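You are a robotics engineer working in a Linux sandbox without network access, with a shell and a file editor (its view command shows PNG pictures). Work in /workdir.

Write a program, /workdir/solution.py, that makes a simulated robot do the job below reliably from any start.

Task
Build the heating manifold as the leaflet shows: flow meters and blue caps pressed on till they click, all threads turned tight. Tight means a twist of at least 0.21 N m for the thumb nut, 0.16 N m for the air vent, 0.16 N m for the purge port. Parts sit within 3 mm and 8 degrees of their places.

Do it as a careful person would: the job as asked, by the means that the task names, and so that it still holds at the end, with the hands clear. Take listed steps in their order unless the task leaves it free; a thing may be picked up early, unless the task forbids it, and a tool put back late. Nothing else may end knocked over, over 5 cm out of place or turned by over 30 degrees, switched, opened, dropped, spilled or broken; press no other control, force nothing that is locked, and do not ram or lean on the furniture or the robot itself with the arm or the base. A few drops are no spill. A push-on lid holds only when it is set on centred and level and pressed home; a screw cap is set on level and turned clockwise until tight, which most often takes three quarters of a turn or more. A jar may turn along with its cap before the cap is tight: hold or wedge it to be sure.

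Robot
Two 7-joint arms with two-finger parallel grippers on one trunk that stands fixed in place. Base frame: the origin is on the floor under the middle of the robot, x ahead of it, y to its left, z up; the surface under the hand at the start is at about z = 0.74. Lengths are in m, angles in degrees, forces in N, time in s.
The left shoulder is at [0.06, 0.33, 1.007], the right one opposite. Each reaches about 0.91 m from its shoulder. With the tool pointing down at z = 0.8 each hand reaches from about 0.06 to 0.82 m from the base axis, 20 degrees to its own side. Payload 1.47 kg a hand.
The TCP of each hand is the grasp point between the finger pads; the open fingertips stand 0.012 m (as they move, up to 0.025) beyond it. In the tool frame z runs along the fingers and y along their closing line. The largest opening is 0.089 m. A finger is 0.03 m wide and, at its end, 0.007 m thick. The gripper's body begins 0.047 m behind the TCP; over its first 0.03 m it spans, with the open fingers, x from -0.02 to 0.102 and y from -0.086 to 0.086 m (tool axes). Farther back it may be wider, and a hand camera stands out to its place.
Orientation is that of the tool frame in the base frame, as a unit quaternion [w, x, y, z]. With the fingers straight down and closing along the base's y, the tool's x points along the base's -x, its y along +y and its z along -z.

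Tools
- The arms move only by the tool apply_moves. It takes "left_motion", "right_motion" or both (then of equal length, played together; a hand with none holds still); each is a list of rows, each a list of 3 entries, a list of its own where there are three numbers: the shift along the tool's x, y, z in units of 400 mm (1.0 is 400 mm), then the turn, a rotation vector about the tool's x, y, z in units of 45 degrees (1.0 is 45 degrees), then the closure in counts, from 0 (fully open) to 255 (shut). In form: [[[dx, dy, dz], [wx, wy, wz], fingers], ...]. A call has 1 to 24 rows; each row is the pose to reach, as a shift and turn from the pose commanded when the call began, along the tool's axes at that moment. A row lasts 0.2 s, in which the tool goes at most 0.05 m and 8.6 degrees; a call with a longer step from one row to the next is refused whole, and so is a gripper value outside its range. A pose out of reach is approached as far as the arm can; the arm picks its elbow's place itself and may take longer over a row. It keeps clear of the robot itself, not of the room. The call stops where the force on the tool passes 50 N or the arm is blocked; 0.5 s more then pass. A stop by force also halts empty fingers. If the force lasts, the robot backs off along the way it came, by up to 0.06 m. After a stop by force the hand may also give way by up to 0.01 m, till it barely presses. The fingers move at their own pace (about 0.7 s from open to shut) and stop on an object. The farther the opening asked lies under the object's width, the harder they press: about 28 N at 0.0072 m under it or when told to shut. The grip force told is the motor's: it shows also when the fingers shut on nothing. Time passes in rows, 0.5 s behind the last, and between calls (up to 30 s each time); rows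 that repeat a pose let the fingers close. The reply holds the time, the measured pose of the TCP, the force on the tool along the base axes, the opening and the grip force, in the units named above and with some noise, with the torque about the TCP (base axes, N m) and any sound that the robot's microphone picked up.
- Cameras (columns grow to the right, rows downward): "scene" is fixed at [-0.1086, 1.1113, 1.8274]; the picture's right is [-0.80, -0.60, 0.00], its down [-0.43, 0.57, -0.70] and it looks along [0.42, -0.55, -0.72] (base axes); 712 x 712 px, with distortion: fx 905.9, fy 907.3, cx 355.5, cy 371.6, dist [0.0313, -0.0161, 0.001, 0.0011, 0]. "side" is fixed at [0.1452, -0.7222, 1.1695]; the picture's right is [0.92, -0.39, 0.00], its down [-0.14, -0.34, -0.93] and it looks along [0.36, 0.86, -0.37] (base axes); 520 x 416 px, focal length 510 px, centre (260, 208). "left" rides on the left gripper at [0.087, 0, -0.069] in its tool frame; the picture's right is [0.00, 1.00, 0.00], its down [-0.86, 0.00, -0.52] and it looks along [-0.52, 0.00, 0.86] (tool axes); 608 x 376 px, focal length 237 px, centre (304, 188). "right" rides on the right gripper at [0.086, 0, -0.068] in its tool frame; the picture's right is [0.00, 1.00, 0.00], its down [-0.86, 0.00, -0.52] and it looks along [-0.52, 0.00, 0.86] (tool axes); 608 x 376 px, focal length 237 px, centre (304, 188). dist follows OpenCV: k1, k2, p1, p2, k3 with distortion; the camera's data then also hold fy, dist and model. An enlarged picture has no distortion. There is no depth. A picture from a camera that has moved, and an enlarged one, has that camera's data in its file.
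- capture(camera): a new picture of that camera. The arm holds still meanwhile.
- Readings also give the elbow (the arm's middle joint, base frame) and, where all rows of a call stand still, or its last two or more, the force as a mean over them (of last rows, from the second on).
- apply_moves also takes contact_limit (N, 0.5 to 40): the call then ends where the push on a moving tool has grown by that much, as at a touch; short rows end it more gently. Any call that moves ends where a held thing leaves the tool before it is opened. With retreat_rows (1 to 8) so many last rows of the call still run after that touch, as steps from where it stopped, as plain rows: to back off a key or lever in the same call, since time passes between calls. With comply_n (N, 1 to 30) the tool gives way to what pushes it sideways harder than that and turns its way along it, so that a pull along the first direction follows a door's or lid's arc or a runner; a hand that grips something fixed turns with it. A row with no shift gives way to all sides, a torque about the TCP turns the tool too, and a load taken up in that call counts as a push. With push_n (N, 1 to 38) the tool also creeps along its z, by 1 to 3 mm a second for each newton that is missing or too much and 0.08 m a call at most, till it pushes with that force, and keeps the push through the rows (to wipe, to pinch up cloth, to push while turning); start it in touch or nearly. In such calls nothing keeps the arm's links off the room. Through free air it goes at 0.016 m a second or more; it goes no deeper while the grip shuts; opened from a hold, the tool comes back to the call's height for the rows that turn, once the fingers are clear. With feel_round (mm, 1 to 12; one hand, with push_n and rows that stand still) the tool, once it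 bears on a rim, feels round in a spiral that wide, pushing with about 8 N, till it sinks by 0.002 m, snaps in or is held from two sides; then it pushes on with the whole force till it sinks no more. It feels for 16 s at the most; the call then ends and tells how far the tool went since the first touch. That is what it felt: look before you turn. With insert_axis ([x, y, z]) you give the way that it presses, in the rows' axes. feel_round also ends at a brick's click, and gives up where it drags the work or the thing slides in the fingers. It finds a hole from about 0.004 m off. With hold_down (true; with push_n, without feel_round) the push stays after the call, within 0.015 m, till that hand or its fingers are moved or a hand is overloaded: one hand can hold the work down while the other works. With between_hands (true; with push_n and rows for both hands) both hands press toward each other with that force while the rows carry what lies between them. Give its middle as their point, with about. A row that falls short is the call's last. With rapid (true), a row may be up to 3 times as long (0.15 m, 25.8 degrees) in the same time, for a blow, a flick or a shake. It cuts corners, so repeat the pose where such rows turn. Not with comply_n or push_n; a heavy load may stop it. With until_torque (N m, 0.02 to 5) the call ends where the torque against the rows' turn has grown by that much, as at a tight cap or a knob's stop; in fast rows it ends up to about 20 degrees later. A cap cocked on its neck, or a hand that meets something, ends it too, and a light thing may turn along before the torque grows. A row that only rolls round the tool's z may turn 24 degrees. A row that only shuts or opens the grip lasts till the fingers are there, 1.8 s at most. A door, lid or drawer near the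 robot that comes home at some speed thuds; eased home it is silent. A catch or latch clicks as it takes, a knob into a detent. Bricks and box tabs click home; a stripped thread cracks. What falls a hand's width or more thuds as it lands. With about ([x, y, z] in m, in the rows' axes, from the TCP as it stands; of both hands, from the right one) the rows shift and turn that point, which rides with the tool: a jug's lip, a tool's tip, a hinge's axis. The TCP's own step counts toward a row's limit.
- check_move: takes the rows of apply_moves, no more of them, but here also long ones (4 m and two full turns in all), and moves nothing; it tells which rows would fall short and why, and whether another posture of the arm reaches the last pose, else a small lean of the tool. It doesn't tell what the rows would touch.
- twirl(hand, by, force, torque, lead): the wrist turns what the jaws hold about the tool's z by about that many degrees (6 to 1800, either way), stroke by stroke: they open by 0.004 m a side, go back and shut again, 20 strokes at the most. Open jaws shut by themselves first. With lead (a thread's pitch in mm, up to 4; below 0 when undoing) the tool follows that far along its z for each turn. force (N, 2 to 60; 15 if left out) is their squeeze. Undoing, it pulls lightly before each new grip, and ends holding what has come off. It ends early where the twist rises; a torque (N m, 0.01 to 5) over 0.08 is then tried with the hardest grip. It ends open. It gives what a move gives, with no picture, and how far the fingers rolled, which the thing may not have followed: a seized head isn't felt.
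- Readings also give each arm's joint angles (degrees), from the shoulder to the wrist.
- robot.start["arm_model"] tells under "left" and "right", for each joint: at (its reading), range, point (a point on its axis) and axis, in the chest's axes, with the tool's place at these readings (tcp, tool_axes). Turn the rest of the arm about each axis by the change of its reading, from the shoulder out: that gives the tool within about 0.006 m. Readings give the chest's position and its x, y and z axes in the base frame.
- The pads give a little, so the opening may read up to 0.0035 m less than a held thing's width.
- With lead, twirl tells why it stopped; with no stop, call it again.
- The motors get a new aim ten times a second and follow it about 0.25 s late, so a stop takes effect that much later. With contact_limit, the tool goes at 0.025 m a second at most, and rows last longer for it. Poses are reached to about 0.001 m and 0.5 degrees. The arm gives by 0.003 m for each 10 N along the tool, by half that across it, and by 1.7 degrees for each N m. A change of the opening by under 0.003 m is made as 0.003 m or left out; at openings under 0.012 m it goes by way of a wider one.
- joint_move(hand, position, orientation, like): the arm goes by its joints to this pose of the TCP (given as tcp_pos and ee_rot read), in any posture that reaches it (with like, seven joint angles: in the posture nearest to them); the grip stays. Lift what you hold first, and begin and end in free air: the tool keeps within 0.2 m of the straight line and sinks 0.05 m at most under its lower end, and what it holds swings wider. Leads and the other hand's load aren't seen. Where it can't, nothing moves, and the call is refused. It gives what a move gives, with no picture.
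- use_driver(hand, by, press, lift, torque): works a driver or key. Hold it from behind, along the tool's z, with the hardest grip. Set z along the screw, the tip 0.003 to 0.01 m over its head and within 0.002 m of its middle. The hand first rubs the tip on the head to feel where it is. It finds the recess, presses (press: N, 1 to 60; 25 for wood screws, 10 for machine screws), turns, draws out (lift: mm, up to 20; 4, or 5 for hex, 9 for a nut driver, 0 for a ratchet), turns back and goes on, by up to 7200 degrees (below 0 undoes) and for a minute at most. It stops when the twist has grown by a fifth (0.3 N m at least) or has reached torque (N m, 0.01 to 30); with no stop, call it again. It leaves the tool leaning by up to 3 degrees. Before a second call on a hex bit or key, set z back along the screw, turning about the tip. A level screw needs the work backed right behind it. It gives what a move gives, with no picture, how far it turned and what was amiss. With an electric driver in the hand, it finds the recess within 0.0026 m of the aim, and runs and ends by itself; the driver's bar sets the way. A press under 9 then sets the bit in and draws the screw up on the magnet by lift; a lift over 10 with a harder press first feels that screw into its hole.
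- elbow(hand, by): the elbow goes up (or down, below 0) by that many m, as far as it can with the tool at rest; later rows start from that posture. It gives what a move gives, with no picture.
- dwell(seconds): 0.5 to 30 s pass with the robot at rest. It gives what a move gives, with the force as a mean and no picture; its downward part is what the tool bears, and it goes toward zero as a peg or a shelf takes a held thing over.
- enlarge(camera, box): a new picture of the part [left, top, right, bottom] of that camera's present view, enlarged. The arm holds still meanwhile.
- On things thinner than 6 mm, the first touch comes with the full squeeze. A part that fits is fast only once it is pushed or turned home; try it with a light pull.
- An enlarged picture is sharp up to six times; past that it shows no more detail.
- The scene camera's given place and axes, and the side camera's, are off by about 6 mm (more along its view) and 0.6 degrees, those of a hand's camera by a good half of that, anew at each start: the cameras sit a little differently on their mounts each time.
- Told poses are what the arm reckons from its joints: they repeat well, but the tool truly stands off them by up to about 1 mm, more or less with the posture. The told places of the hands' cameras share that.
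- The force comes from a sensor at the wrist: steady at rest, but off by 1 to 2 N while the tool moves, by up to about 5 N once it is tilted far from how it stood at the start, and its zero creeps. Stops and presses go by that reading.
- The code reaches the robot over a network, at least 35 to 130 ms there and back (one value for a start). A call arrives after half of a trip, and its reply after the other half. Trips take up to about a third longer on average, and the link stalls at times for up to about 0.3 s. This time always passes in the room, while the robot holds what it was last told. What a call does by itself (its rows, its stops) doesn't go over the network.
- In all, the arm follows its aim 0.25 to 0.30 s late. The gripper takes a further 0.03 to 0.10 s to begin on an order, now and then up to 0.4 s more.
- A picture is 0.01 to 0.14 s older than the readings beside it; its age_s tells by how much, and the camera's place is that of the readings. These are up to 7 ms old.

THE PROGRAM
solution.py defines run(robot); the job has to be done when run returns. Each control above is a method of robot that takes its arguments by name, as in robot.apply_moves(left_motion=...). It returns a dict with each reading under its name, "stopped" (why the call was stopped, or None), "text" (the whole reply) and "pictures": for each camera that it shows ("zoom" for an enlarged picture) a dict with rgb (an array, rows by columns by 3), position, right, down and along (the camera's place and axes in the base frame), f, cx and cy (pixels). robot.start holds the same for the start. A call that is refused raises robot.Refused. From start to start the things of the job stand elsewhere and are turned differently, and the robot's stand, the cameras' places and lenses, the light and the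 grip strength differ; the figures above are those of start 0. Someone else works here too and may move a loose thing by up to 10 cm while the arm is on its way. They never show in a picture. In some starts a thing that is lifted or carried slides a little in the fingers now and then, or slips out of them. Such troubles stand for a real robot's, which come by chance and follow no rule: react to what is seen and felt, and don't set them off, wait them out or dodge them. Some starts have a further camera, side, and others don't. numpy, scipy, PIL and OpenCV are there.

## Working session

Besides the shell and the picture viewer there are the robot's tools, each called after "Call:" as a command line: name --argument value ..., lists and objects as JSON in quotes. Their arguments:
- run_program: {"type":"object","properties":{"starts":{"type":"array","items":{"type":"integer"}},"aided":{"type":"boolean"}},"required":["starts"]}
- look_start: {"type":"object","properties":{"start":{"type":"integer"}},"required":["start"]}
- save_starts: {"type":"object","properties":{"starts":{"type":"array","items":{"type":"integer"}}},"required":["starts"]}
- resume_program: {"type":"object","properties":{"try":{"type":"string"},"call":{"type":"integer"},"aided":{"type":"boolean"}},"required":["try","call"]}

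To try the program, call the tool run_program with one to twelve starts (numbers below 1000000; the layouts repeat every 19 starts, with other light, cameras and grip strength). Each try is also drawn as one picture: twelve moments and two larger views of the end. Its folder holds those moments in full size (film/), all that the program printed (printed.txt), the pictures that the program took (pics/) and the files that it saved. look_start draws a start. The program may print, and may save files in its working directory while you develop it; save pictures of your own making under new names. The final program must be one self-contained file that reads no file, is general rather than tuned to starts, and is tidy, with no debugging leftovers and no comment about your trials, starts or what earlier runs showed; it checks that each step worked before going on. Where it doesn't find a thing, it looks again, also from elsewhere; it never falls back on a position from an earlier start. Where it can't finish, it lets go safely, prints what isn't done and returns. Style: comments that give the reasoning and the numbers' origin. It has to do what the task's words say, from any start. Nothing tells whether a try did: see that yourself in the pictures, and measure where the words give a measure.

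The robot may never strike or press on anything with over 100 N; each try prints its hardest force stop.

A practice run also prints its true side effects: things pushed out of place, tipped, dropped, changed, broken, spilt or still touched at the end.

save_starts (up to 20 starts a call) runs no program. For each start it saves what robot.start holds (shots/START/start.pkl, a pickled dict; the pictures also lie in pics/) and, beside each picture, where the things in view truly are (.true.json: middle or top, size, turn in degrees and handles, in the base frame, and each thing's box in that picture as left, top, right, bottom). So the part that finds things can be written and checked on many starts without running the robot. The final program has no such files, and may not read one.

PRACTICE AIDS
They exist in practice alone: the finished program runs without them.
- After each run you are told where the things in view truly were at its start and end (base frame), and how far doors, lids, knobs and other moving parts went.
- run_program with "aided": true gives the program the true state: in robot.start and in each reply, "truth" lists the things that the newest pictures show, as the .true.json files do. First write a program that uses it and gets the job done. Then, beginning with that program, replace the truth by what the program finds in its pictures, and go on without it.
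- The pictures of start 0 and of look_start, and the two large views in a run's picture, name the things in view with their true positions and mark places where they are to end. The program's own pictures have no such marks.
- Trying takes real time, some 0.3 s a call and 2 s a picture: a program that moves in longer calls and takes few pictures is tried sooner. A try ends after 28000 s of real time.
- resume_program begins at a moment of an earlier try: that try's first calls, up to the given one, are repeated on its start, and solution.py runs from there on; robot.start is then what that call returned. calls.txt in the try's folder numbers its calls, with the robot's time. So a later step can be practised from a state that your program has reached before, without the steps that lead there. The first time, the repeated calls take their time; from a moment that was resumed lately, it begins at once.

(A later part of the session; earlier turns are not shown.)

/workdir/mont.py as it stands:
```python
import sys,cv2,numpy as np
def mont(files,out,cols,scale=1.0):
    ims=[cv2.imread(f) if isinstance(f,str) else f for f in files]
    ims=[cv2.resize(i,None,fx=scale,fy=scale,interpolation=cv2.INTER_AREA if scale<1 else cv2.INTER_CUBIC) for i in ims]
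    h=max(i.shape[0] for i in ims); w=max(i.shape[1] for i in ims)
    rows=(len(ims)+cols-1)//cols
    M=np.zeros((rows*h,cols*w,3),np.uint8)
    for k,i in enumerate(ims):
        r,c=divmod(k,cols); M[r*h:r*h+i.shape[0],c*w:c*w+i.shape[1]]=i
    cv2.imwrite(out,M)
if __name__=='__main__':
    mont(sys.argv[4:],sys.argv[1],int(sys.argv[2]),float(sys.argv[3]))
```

```bash
cd /workdir && ls && wc -l src/*.py && cat build.py && cat src/a_base.py src/b_shapes.py
```

```text
base.py
build.py
cal.pkl
cal0.npy
col.pkl
dev
exp.py
fit0.py
lib.py
mont.py
off.py
pics
runs
shots
show.py
solution.py
src
start0
t1.py
t2.py
t3.py
t4.py
t5.py
t6.py
t7.py
t8.py
v
x3.npy
   72 src/a_base.py
  179 src/b_shapes.py
  156 src/c_fit.py
   99 src/d_hand.py
  506 total
import sys,glob
s=''.join(open(f).read() for f in sorted(glob.glob('src/*.py')))
open('lib.py','w').write(s)
for f in sys.argv[1:]:
    if f!='lib': s+=open('dev/%s.py'%f).read()
if 'lib' not in sys.argv: open('solution.py','w').write(s)
"""Builds the heating manifold that the leaflet shows.

Lengths are in mm, angles in degrees and forces in N.  The world frame is the
base frame with z counted from the table top.  A pose is a 4 x 4 matrix.
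"""
import cv2
import numpy as np
from numpy.linalg import inv, norm
from scipy.spatial import ConvexHull
from scipy.spatial.transform import Rotation

TABLE = np.array([0.0, 0.0, 740.0])     # the world's origin in the base frame (task text)
UP = np.array([0.0, 0.0, 1.0])


class Trouble(Exception):
    """A step did not go as planned; the caller looks again and tries anew."""


# ------------------------------------------------------------------ geometry

def pose(at=(0, 0, 0), rotation=np.eye(3)):
    result = np.eye(4)
    result[:3, :3], result[:3, 3] = rotation, at
    return result


def turn(x=0, y=0, z=0):
    """The pose that turns by this rotation vector."""
    return pose(rotation=Rotation.from_rotvec([x, y, z], degrees=True).as_matrix())


def shift(x=0, y=0, z=0):
    return pose((x, y, z))


def carry(frame, points):
    """Points given in a frame, expressed in that frame's parent."""
    return np.asarray(points) @ frame[:3, :3].T + frame[:3, 3]


def rotation_vector(frame):
    return Rotation.from_matrix(frame[:3, :3]).as_rotvec(degrees=True)


def heading(vector):
    return np.degrees(np.arctan2(vector[1], vector[0]))


def angle_between(a, b):
    return np.degrees(np.arctan2(norm(np.cross(a, b)), np.dot(a, b)))


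def wrap(angle):
    return (angle + 180) % 360 - 180


def swing(a, b):
    """The shortest turn that takes direction a to direction b, as a rotation vector."""
    axis = np.cross(a, b)
    return axis / (norm(axis) + 1e-12) * angle_between(a, b)


def tool_pose(at, yaw, tilt=0):
    """Fingers down, the camera behind them as seen along yaw; tilt raises the camera."""
    return shift(*at) @ turn(z=yaw) @ turn(y=tilt + 180)


def lean_and_yaw(tool):
    """Splits a tool's orientation into its lean from straight down and its yaw."""
    lean = swing(-UP, tool[:3, 2])
    return lean, heading(-(turn(*-lean) @ tool)[:3, 0])


# -------------------------------------------------------------------- shapes
# Every thing is a few convex solids.  Their sizes were measured in close pictures.

MATERIALS = ('table', 'brass', 'steel', 'red', 'blue', 'black', 'sheet', 'wood', 'paper', 'hole', 'unsure')


class Solid:
    def __init__(self, material, corners):
        self.material, self.corners = MATERIALS.index(material), np.array(corners, float)
        planes = ConvexHull(self.corners).equations
        self.planes = planes[np.unique(planes.round(3), axis=0, return_index=True)[1]]
        self.middle = (self.corners.min(0) + self.corners.max(0)) / 2
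        self.radius = norm(self.corners - self.middle, axis=1).max()


def box(material, xs, ys, zs, at=np.eye(4)):
    return Solid(material, carry(at, [(x, y, z) for x in xs for y in ys for z in zs]))


def lathe(material, *profile, sides=24, at=np.eye(4)):
    """A solid of revolution from (radius, height) pairs; with six sides, a flat faces x."""
    angles = (np.arange(sides) + 0.5) * 2 * np.pi / sides
    return Solid(material, carry(at, [(r * np.cos(a), r * np.sin(a), z) for r, z in profile for a in angles]))


def rod(material, radius, low, high, **options):
    return lathe(material, (radius, low), (radius, high), **options)


def hole(radius, height, at=np.eye(4)):
    """A hole shows as a dark disc on the face that it opens in."""
    return rod('hole', radius, height - 0.05, height + 0.05, at=at)


def cast(origin, rays, things):
    """For each ray: how far along it the first solid is, which one that is, and its material."""
    reach = np.full(len(rays), np.inf)
    struck, material = np.full(len(rays), None), np.zeros(len(rays), int)
    squares = (rays ** 2).sum(1)
    for thing in things:
        start, local = carry(inv(thing.pose), origin), rays @ thing.pose[:3, :3]
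        for solid in thing.kind.solids:
            gap = solid.middle - start
            near = np.flatnonzero(gap @ gap - (local @ gap) ** 2 / squares < solid.radius ** 2)
            if not len(near):
                continue
            rate = local[near] @ solid.planes[:, :3].T + 1e-12
            meet = -(solid.planes[:, :3] @ start + solid.planes[:, 3]) / rate
            enter = np.where(rate < 0, meet, -np.inf).max(1)
            first = (enter > 0) & (enter < np.where(rate > 0, meet, np.inf).min(1)) & (enter < reach[near])
            near = near[first]
            reach[near], struck[near], material[near] = enter[first], solid, solid.material
    return reach, struck, material


def grid(xs, ys):
    return np.stack(np.meshgrid(xs, ys, indexing='ij'), -1).reshape(-1, 2)


class Kind:
    """What all things of one name share.

    Round parts have their foot at the origin and their axis along z; long ones lie along y.
    rests names the ways that it can rest on the table, each as a turn about y.
    """

    def __init__(self, name, solids, count=1, long=False, **rests):
        self.name, self.solids, self.count, self.long = name, solids, count, long
        self.corners = np.vstack([solid.corners for solid in solids])
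        self.low, self.high = self.corners.min(0), self.corners.max(0)
        self.middle = np.array([0, 0, (self.low[2] + self.high[2]) / 2])
        self.radius = norm(self.corners - self.middle, axis=1).max()
        self.rests = {}
        for rest, angle in dict(upright=0, **rests).items():
            turned = turn(y=angle) @ shift(*-self.middle)
            self.rests[rest] = shift(z=-carry(turned, self.corners)[:, 2].min()) @ turned


class Thing:
    def __init__(self, kind, at):
        self.kind, self.pose = kind, at

    @property
    def middle(self):
        return carry(self.pose, self.kind.middle)

    @property
    def axis(self):
        return self.pose[:3, 2]

    @property
    def corners(self):
        return carry(self.pose, self.kind.corners)

    def from_above(self, spacing):
        """Points of its upper surface in a square grid, with their materials."""
        low, high = self.corners.min(0), self.corners.max(0)
        spots = grid(*(np.arange(low[i] + (high[i] - low[i]) % spacing / 2, high[i], spacing) for i in (0, 1)))
        eye = self.middle + UP * 1e5
        rays = np.c_[spots, np.zeros(len(spots))] - eye
        reach, _, material = cast(eye, rays, [self])
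        seen = np.isfinite(reach)
        return eye + rays[seen] * reach[seen, None], material[seen]


PORTS = (80, 30, -20, -78)      # along a bar from its middle, from the coloured end on
PORT_TOP = 30                   # over the bar's axis
BAR_SIDEWAYS, BAR_HEIGHT, STUD_OUT, STUD_TOP = 42.3, 32, 122.7, 74      # on the plate
BLOCK_HOLES, BLOCK_TOP = (-90, -30, 30, 90), 18.5


def bar_solids(colour, outward):
    along = turn(x=-90) @ turn(z=90)
    solids = [Solid('steel', [(x * s, y, z * t) for x, z in ((16, 13.5), (15.3, 15.3), (13.5, 16))
                              for y in (-133, 133) for s in (-1, 1) for t in (-1, 1)]),
              box(colour, (-16.3, 16.3), (-107, 107), (-11, 11)),
              rod('brass', 20.8, 133, 147, sides=6, at=along), rod('brass', 20.8, -147, -133, sides=6, at=along),
              lathe(colour, (15, 147), (15, 165), (13, 167), at=along)]
    for y in PORTS:
        solids += [rod('brass', 14.8, 16, 20, at=shift(y=y)), rod('brass', 10.3, 20, PORT_TOP, at=shift(y=y)),
                   hole(7.1, PORT_TOP, shift(y=y))]
    for y in PORTS[:3]:
        outlet = shift(y=y) @ turn(y=90 * outward)
        solids += [rod('brass', 9.3, 16, 23, sides=6, at=outlet), rod(colour, 8, 23, 35, at=outlet)]
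    return solids


def plate_solids():
    solids = [box('sheet', (-75, 75), (-150, 150), (0, 4.5))]
    for end in (shift(y=STUD_OUT), shift(y=-STUD_OUT)):
        solids += [box('steel', (-70, 70), (-10, 10), (4.5, 16), end), rod('steel', 3.8, 16, STUD_TOP, at=end)]
        solids += [box(colour, (side * inner, side * (inner + 5.9)), (-9, 9), (16, 33), end)
                   for colour, side in (('red', -1), ('blue', 1)) for inner in (18.8, 60)]
    return solids


PLATE = Kind('back plate', plate_solids(), long=True)
BLOCK = Kind('wooden block', [box('wood', (-25, 25), (-120, 120), (0, BLOCK_TOP))]
             + [hole(6.9, BLOCK_TOP, shift(y=y)) for y in BLOCK_HOLES], 2, long=True)
LEAFLET = Kind('leaflet', [box('paper', (0, 2), (-210, 210), (0, 297), turn(y=25))], long=True)
SUPPLY = Kind('supply bar', bar_solids('red', -1), long=True)
RETURN = Kind('return bar', bar_solids('blue', 1), long=True)
STRAP = Kind('clamp strap', [box('steel', (-10, 10), (-60, 60), (0, 10)), hole(5.5, 10)], 2, long=True)
NUT = Kind('thumb nut', [rod('brass', 9, 0, 4), rod('brass', 14.7, 4, 14), hole(4.5, 14)], 2)
METER = Kind('flow meter', [lathe('brass', (5, 0), (6, 1), (6, 12)), rod('brass', 11.8, 12, 20, sides=6),
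                            rod('steel', 7.5, 20, 55), rod('black', 7.5, 55, 58)], 3, lying=94)
RING = Kind('lock ring', [rod('red', 12.7, 0, 12), hole(8.2, 12)], 3)
INSERT = Kind('valve insert', [lathe('brass', (5, 0), (6, 1), (6, 12)), lathe('brass', (9.4, 12), (9.4, 22), (8.4, 23)),
                               rod('steel', 2.5, 23, 28)], 3)
CAP = Kind('valve cap', [lathe('blue', (15, 0), (15, 29), (13, 31))], 3)
PURGE = Kind('purge port', [rod('brass', 5.6, 0, 10), rod('steel', 9, 10, 19), rod('steel', 15, 19, 33, sides=6),
                            rod('black', 13, 33, 48)], lying=90)
VENT = Kind('air vent', [rod('brass', 5.7, 0, 10), rod('brass', 11, 10, 16, sides=6),
                         lathe('brass', (12, 16), (15, 19), (15, 54), (13, 56)), rod('red', 5, 56, 64)], lying=90)
KINDS = (PLATE, LEAFLET, SUPPLY, RETURN, BLOCK, STRAP, VENT, METER, PURGE, CAP, NUT, RING, INSERT)


def tongue(half_width, ys, zs, radius):
    """A plate with rounded corners, as the fingers are made of."""
    arc = np.linspace(0, np.pi / 2, 5)
    return Solid('black', [(side * (half_width - radius + radius * np.cos(a)), y, z)
                           for a in arc for side in (-1, 1) for y in ys
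                           for z in (zs[1] - radius + radius * np.sin(a), zs[0] + radius - radius * np.sin(a))])


# A finger, from the middle of its pad's face at the height of its tip: pad, plate, rib and linkage.
FINGER = Kind('finger', [tongue(14.89, (0, 2.13), (-39.6, -1.59), 4.07), tongue(15.39, (2.13, 6.96), (-40, 0), 4.18),
                         tongue(7.37, (6, 13.93), (-50, -7.39), 7.36), box('unsure', (-17, 17), (1, 50), (-80, -37))])


def fingertip(opening):
    """How far the tips stand beyond the TCP: they swing on links 55 mm long."""
    return 12 + np.sqrt(55 ** 2 - (opening / 2 - 8.98) ** 2) - 42.04


def fingers(tool, opening):
    return [Thing(FINGER, tool @ turn(z=side) @ shift(0, opening / 2, fingertip(opening))) for side in (0, 180)]
```

```bash
cd /workdir && cat src/c_fit.py src/d_hand.py && cat off.py && cat dev/collect.py
```

```text
# ------------------------------------------------------------------ pictures

class View:
    """A picture from a hand's camera, with how the hand stood."""

    def __init__(self, picture, hand):
        self.image = cv2.GaussianBlur(np.asarray(picture['rgb'], np.float32), (0, 0), 0.9)
        self.size = np.array(self.image.shape[1::-1])
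        self.focal = picture['f']
        self.centre = np.array([picture['cx'], picture['cy']]) - 0.5    # told from the pixel's corner
        self.hand, self.tool, self.opening = hand, hand.pose, hand.opening

    @property
    def camera(self):
        return self.tool @ self.hand.mount

    @property
    def fingers(self):
        return fingers(self.tool, self.opening)

    def project(self, points):
        """Pixels and depths of points."""
        local = carry(inv(self.camera), points)
        depth = np.maximum(local[..., 2], 1.0)
        return local[..., :2] / depth[..., None] * self.focal + self.centre, depth

    def inside(self, pixels, margin=0):
        return ((pixels >= margin) & (pixels <= self.size - 1 - margin)).all(-1)

    def cast(self, pixels, things):
        camera = self.camera
        rays = np.c_[(pixels - self.centre) / self.focal, np.ones(len(pixels))] @ camera[:3, :3].T
        return cast(camera[:3, 3], rays, things)

    def outline(self, things, others):
        """Points along the things' visible edges between materials, with their normals in the picture."""
        points, normals, owners = [], [], []
        for thing in things:
            for solid in thing.kind.solids:
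                if MATERIALS[solid.material] == 'unsure':
                    continue
                corners = carry(thing.pose, solid.corners)
                pixels, depth = self.project(corners)
                if depth.min() < 20 or (pixels.max(0) < 0).any() or (pixels.min(0) > self.size).any():
                    continue
                hull = cv2.convexHull(pixels.astype(np.float32), returnPoints=False)[:, 0]
                after = np.roll(hull, -1)
                sides = pixels[after] - pixels[hull]
                lengths = norm(sides, axis=1) + 1e-9
                ends = np.cumsum(lengths)
                marks = np.arange(1, ends[-1], np.clip(ends[-1] / 40, 2, 6))
                side = np.searchsorted(ends, marks)
                left = ((ends[side] - marks) / lengths[side])[:, None]
                points.append(corners[hull[side]] * left + corners[after[side]] * (1 - left))
                normals.append((sides[:, ::-1] * [1, -1] / lengths[:, None])[side])
                owners += [solid] * len(marks)
        if not owners:
            return np.zeros((0, 3)), np.zeros((0, 2))
        points, normals, owners = np.vstack(points), np.vstack(normals), np.array(owners)
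        pixels, depth = self.project(points)
        keep = self.inside(pixels, 4)
        points, normals, owners, pixels, depth = (a[keep] for a in (points, normals, owners, pixels, depth))
        _, struck, within = self.cast(pixels - 0.7 * normals, things + others)
        behind, _, without = self.cast(pixels + 1.5 * normals, things + others)
        keep = (struck == owners) & (behind > depth - 0.7) & (within != without) & (without != MATERIALS.index('unsure'))
        return points[keep], normals[keep]

    def edges(self, pixels, normals, width):
        """Offsets along each normal, and how much of an edge lies at each (0 to 1).

        A change of colour counts more than one of brightness, which shadows also make.
        """
        offsets = np.arange(-width - 2, width + 2.01, 0.5)
        spots = (pixels[:, None] + offsets[:, None] * normals[:, None]).astype(np.float32)
        colours = cv2.remap(self.image, spots, None, cv2.INTER_CUBIC, borderMode=cv2.BORDER_REPLICATE)
        change, hue = colours[:, 2:] - colours[:, :-2], colours[:, 1:-1] + 10
        brighter = (change * hue).sum(2) / norm(hue, axis=2)
        step = np.sqrt(brighter ** 2 + 6 * np.maximum((change ** 2).sum(2) - brighter ** 2, 0))
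        before, here, after = step[:, :-2], step[:, 1:-1], step[:, 2:]
        peak = (here >= before) & (here > after)
        between = 0.25 * (before - after) / np.where(peak, before - 2 * here + after, np.inf)
        return offsets[2:-2] + between, peak * here ** 2 / (here ** 2 + 10 ** 2)


def align(sights, frame, freedom, scales):
    """The rigid motion that lays outlines best on the pictures' edges.

    sights(motion) lists, for each picture, (view, the moved things, things that may hide them).
    The motion is about frame's origin; freedom is how far it likely goes along and about
    frame's axes.  Each outline point is drawn to the edges within a scale (mm) of it, from
    coarse to fine.  Also returns the share of the outline that found an edge.
    """
    stiffness = 1 / (np.array(freedom, float) ** 2 + 1e-8)
    total, support = np.zeros(6), 0.0
    motion = np.eye(4)
    for scale in scales:
        found = []
        for view, things, others in sights(motion):
            points, normals = view.outline(things, others)
            if len(points) < 5:
                continue
            pixels, depth = view.project(points)
            density = view.focal / depth
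            blur = np.maximum(scale * density, 0.7)
            offsets, strength = view.edges(pixels, normals, np.ceil(min(2.5 * blur.max(), 80)))
            slope = -((pixels - view.centre) * normals).sum(1) / view.focal
            push = (np.c_[normals, slope] * density[:, None]) @ view.camera[:3, :3].T @ frame[:3, :3]
            arm = carry(inv(frame), points) - total[:3]
            found.append((np.c_[push, np.radians(np.cross(arm, push))], offsets, strength, blur,
                          np.maximum(0.3 * density, 0.7)))
        if not found:
            return motion, 0.0
        step = np.zeros(6)
        for _ in range(12):
            matrix, pull, trusts = np.diag(stiffness), -stiffness * total, []
            for rates, offsets, strength, blur, noise in found:
                weights = strength * np.exp(-0.5 * ((offsets - (rates @ step)[:, None]) / blur[:, None]) ** 2)
                sums = weights.sum(1)
                trusts.append(sums / (sums + 0.15))
                weighted = rates * (trusts[-1] / noise ** 2)[:, None]
                matrix = matrix + weighted.T @ rates
                pull = pull + weighted.T @ ((weights * offsets).sum(1) / (sums + 1e-9))
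            step = np.linalg.solve(matrix, pull)
        total, support = total + step, np.concatenate(trusts).mean()
        motion = frame @ shift(*total[:3]) @ turn(*total[3:]) @ inv(frame)
    return motion, support


def fit(things, views, others, freedom, scales, frame=None):
    """Moves the things, as one body, to where the views show them; returns the support."""
    def sights(motion):
        moved = [Thing(thing.kind, motion @ thing.pose) for thing in things]
        return [(view, moved, list(others) + view.fingers) for view in views]

    motion, support = align(sights, shift(*things[0].middle) if frame is None else frame, freedom, scales)
    for thing in things:
        thing.pose = motion @ thing.pose
    return support


def calibrate(hand, views):
    """Corrects the camera's place on the hand so that the fingers stand where they show.

    It is told to within a few mm and some tenths of a degree (task text).
    """
    for view in views:
        view.tool = np.eye(4)

    def sights(motion):
        return [(view, [Thing(FINGER, motion @ finger.pose) for finger in view.fingers], []) for view in views]

    motion, support = align(sights, hand.mount, (3, 3, 4, 0.3, 0.3, 0.3), (4, 3, 2, 1, 0.5, 0.3))
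    hand.mount = inv(motion) @ hand.mount
    return support


# --------------------------------------------------------------------- hands

FULL_OPENING = 88.9


class Hand:
    """One arm with its gripper and camera."""

    def __init__(self, robot, side):
        self.robot, self.side, self.reply = robot, side, robot.start
        self.sign = 1 if side == 'left' else -1
        self.shoulder = np.array([60, 330 * self.sign, 1007]) - TABLE
        self.asked = self.opening           # the opening that the rows ask for
        self.heard = []
        told = robot.start['pictures'][side]
        axes = Rotation.from_matrix(np.transpose([told['right'], told['down'], told['along']]))
        self.mount = inv(self.pose) @ pose(np.array(told['position']) * 1000 - TABLE, axes.as_matrix())

    def read(self, name):
        return np.array(self.reply[f'{self.side}_{name}'])

    @property
    def pose(self):
        w, x, y, z = self.read('ee_rot')
        return pose(self.read('tcp_pos') * 1000 - TABLE, Rotation.from_quat([x, y, z, w]).as_matrix())

    @property
    def at(self):
        return self.pose[:3, 3]

    @property
    def opening(self):
        return float(self.read('opening')) * 1000

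    def call(self, control, **arguments):
        self.reply = getattr(self.robot, control)(**arguments)
        if self.reply.get('heard'):
            self.heard.append(str(self.reply['heard']))
        return self.reply.get('stopped')

    def view(self, box=None):
        """A new picture of the hand's camera, or of a part of what it sees."""
        if box is None:
            return View(self.robot.capture(camera=self.side)['pictures'][self.side], self)
        reply = self.robot.enlarge(camera=self.side, box=[int(edge) for edge in box])
        return View(reply['pictures']['zoom'], self)

    def wind(self, tool):
        """The last joint's angle for a pose, roughly.

        It is near zero with the camera on the side away from the shoulder, and ends at 175.
        """
        return wrap(lean_and_yaw(tool)[1] - heading(tool[:3, 3] - self.shoulder) - 180)

    def path(self, start, goal):
        """Poses from start to goal in steps that a row may take (40 of 50 mm, 8 of 8.6 degrees)."""
        (lean0, yaw0), (lean1, yaw1) = lean_and_yaw(start), lean_and_yaw(goal)
        wound = self.wind(start)
        if norm(start[:2, 3] - self.at[:2]) < 1 and abs(wound) > 120:
            joint = self.sign * self.read('joint angles')[6]        # tells which end it is at
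            wound = joint + wrap(wound - joint)
        about = wrap(heading(goal[:3, 3] - self.shoulder) - heading(start[:3, 3] - self.shoulder))
        by = wrap(yaw1 - yaw0)
        if abs(by) > 10 or abs(about) > 10:
            by = self.wind(goal) - wound + about
        way = goal[:3, 3] - start[:3, 3]
        count = int(max(norm(way) / 40, np.hypot(by, norm(lean1 - lean0)) / 7.8)) + 1
        return [shift(*(start[:3, 3] + way * part)) @ turn(*(lean0 + (lean1 - lean0) * part))
                @ tool_pose((0, 0, 0), yaw0 + by * part) for part in np.arange(1, count + 1) / count]

    def rows(self, start, poses):
        closure = 255 * (1 - self.asked / FULL_OPENING)
        steps = [inv(start) @ goal for goal in poses]
        return {f'{self.side}_motion': [[(step[:3, 3] / 400).tolist(), (rotation_vector(step) / 45).tolist(),
                                         float(np.clip(closure, 0, 255))] for step in steps]}

    def follow(self, poses, **options):
        """Runs through the poses and settles; returns why it stopped early, if it did.

        Rows count from the commanded pose, but are worked out from the measured one,
        so that each call also takes out the error that the last one left.
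        """
        start, poses = self.pose, list(poses) + [poses[-1]]
        while poses:
            now, poses = poses[:20], poses[20:]
            stopped = self.call('apply_moves', **self.rows(start, now), **options)
            if stopped:
                return stopped
            start = now[-1]
        return None

    def move(self, goal, **options):
        return self.follow(self.path(self.pose, goal), **options)

    def grip(self, opening):
        self.asked = float(np.clip(opening, 0, FULL_OPENING))
        self.follow([self.pose])
# offline helpers
import pickle,glob,json,os,time,sys
os.system('python3 build.py lib')
from lib import *
from mont import mont
np.set_printoptions(precision=2,suppress=True,linewidth=200)
class FH:
    def __init__(s,side,mount): s.side=side; s.mount=mount; s.table_colour=None
def survey(k,cal=True):
    L=pickle.load(open(glob.glob('runs/01[89]_start%d'%k)[0]+'/log.pkl','rb')); H={}; V=[]
    for l in L:
        h=H.setdefault(l['side'],FH(l['side'],l['mount'])); h.pose=l['tool']; h.opening=l['opening']; v=View(l,h); v.tag=l['tag']; v.rgb=l['rgb']; V.append(v)
    if cal:
        C=pickle.load(open('cal.pkl','rb'))
        for s in H: H[s].mount=C[k,s]
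    return H,V
NAME={k.name:k for k in KINDS}
def true_thing(t):
    k=NAME[t['name']]; c=np.array(t['centre'])*1000-TABLE; y=t['yaw']
    if k is PLATE: return Thing(k,shift(c[0],c[1],0)@turn(z=y+90))
    if k in(SUPPLY,RETURN): return Thing(k,shift(*c)@turn(z=y)@shift(10,7.5 if k is SUPPLY else -7.5,-6)@turn(z=90))
    if k is STRAP: y+=90
    if t['tilt']>45: return Thing(k,shift(c[0],c[1],0)@turn(z=y)@k.rests['lying'])
    return Thing(k,shift(*c)@turn(z=y)@shift(*-k.middle))
def truth(k):
    T={}
    for f in glob.glob('shots/%d/pics/*.true.json'%(k%19)):
        for t in json.load(open(f))['things']: T[(t['name'],tuple(t['centre']))]=t
    return [true_thing(t) for t in T.values()]
def overlay(v,things,others=None,s=1,col=(0,255,0),im=None):
    if im is None: im=cv2.resize(np.ascontiguousarray(v.rgb[:,:,::-1]),None,fx=s,fy=s,interpolation=cv2.INTER_CUBIC)
    for u in (v.project(v.outline(things,v.fingers if others is None else others)[0])[0]+.5)*s-.5: cv2.circle(im,(int(u[0]*16),int(u[1]*16)),8,col,-1,cv2.LINE_AA,4)
    return im

import pickle
class View:
    def __init__(s,p,h): s.d=dict(rgb=p['rgb'],f=p['f'],cx=p['cx'],cy=p['cy'],tool=h.pose,opening=h.opening,side=h.side,mount=h.mount,joints=h.read('joint angles'),truth=h.reply.get('truth'))
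def run(robot):
    L=[]; H=[Hand(robot,s) for s in('left','right')]
    def log(tag,v): v.d['tag']=tag; L.append(v.d)
    for h in H: log('start',View(robot.start['pictures'][h.side],h))
    def go(h,T):
        s=h.move(T); e=norm(h.at-T[:3,3])
        if s or e>5: print(h.side,T[:3,3],round(e,1),s and s[:200],h.read('joint angles'))
    go(H[1],tool_pose((300,-280,300),180,15))
    for h,P in ((H[0],[(300,250),(550,250),(550,560),(300,560)]),(H[1],[(300,-280),(550,-280),(550,-20),(300,-20)])):
        for k,(x,y) in enumerate(P):
            go(h,tool_pose((x,y,300),180,31 if x>400 else 15)); log('full',h.view()); log('survey',h.view([76,0,532,282]))
            o=(60,30,45,10)[k]; h.grip(o); w=(130,100,115,90)[k]; log('finger',h.view([304-w,180,304+w,180+w*1.237])); h.grip(89)
    pickle.dump(L,open('log.pkl','wb'))
```

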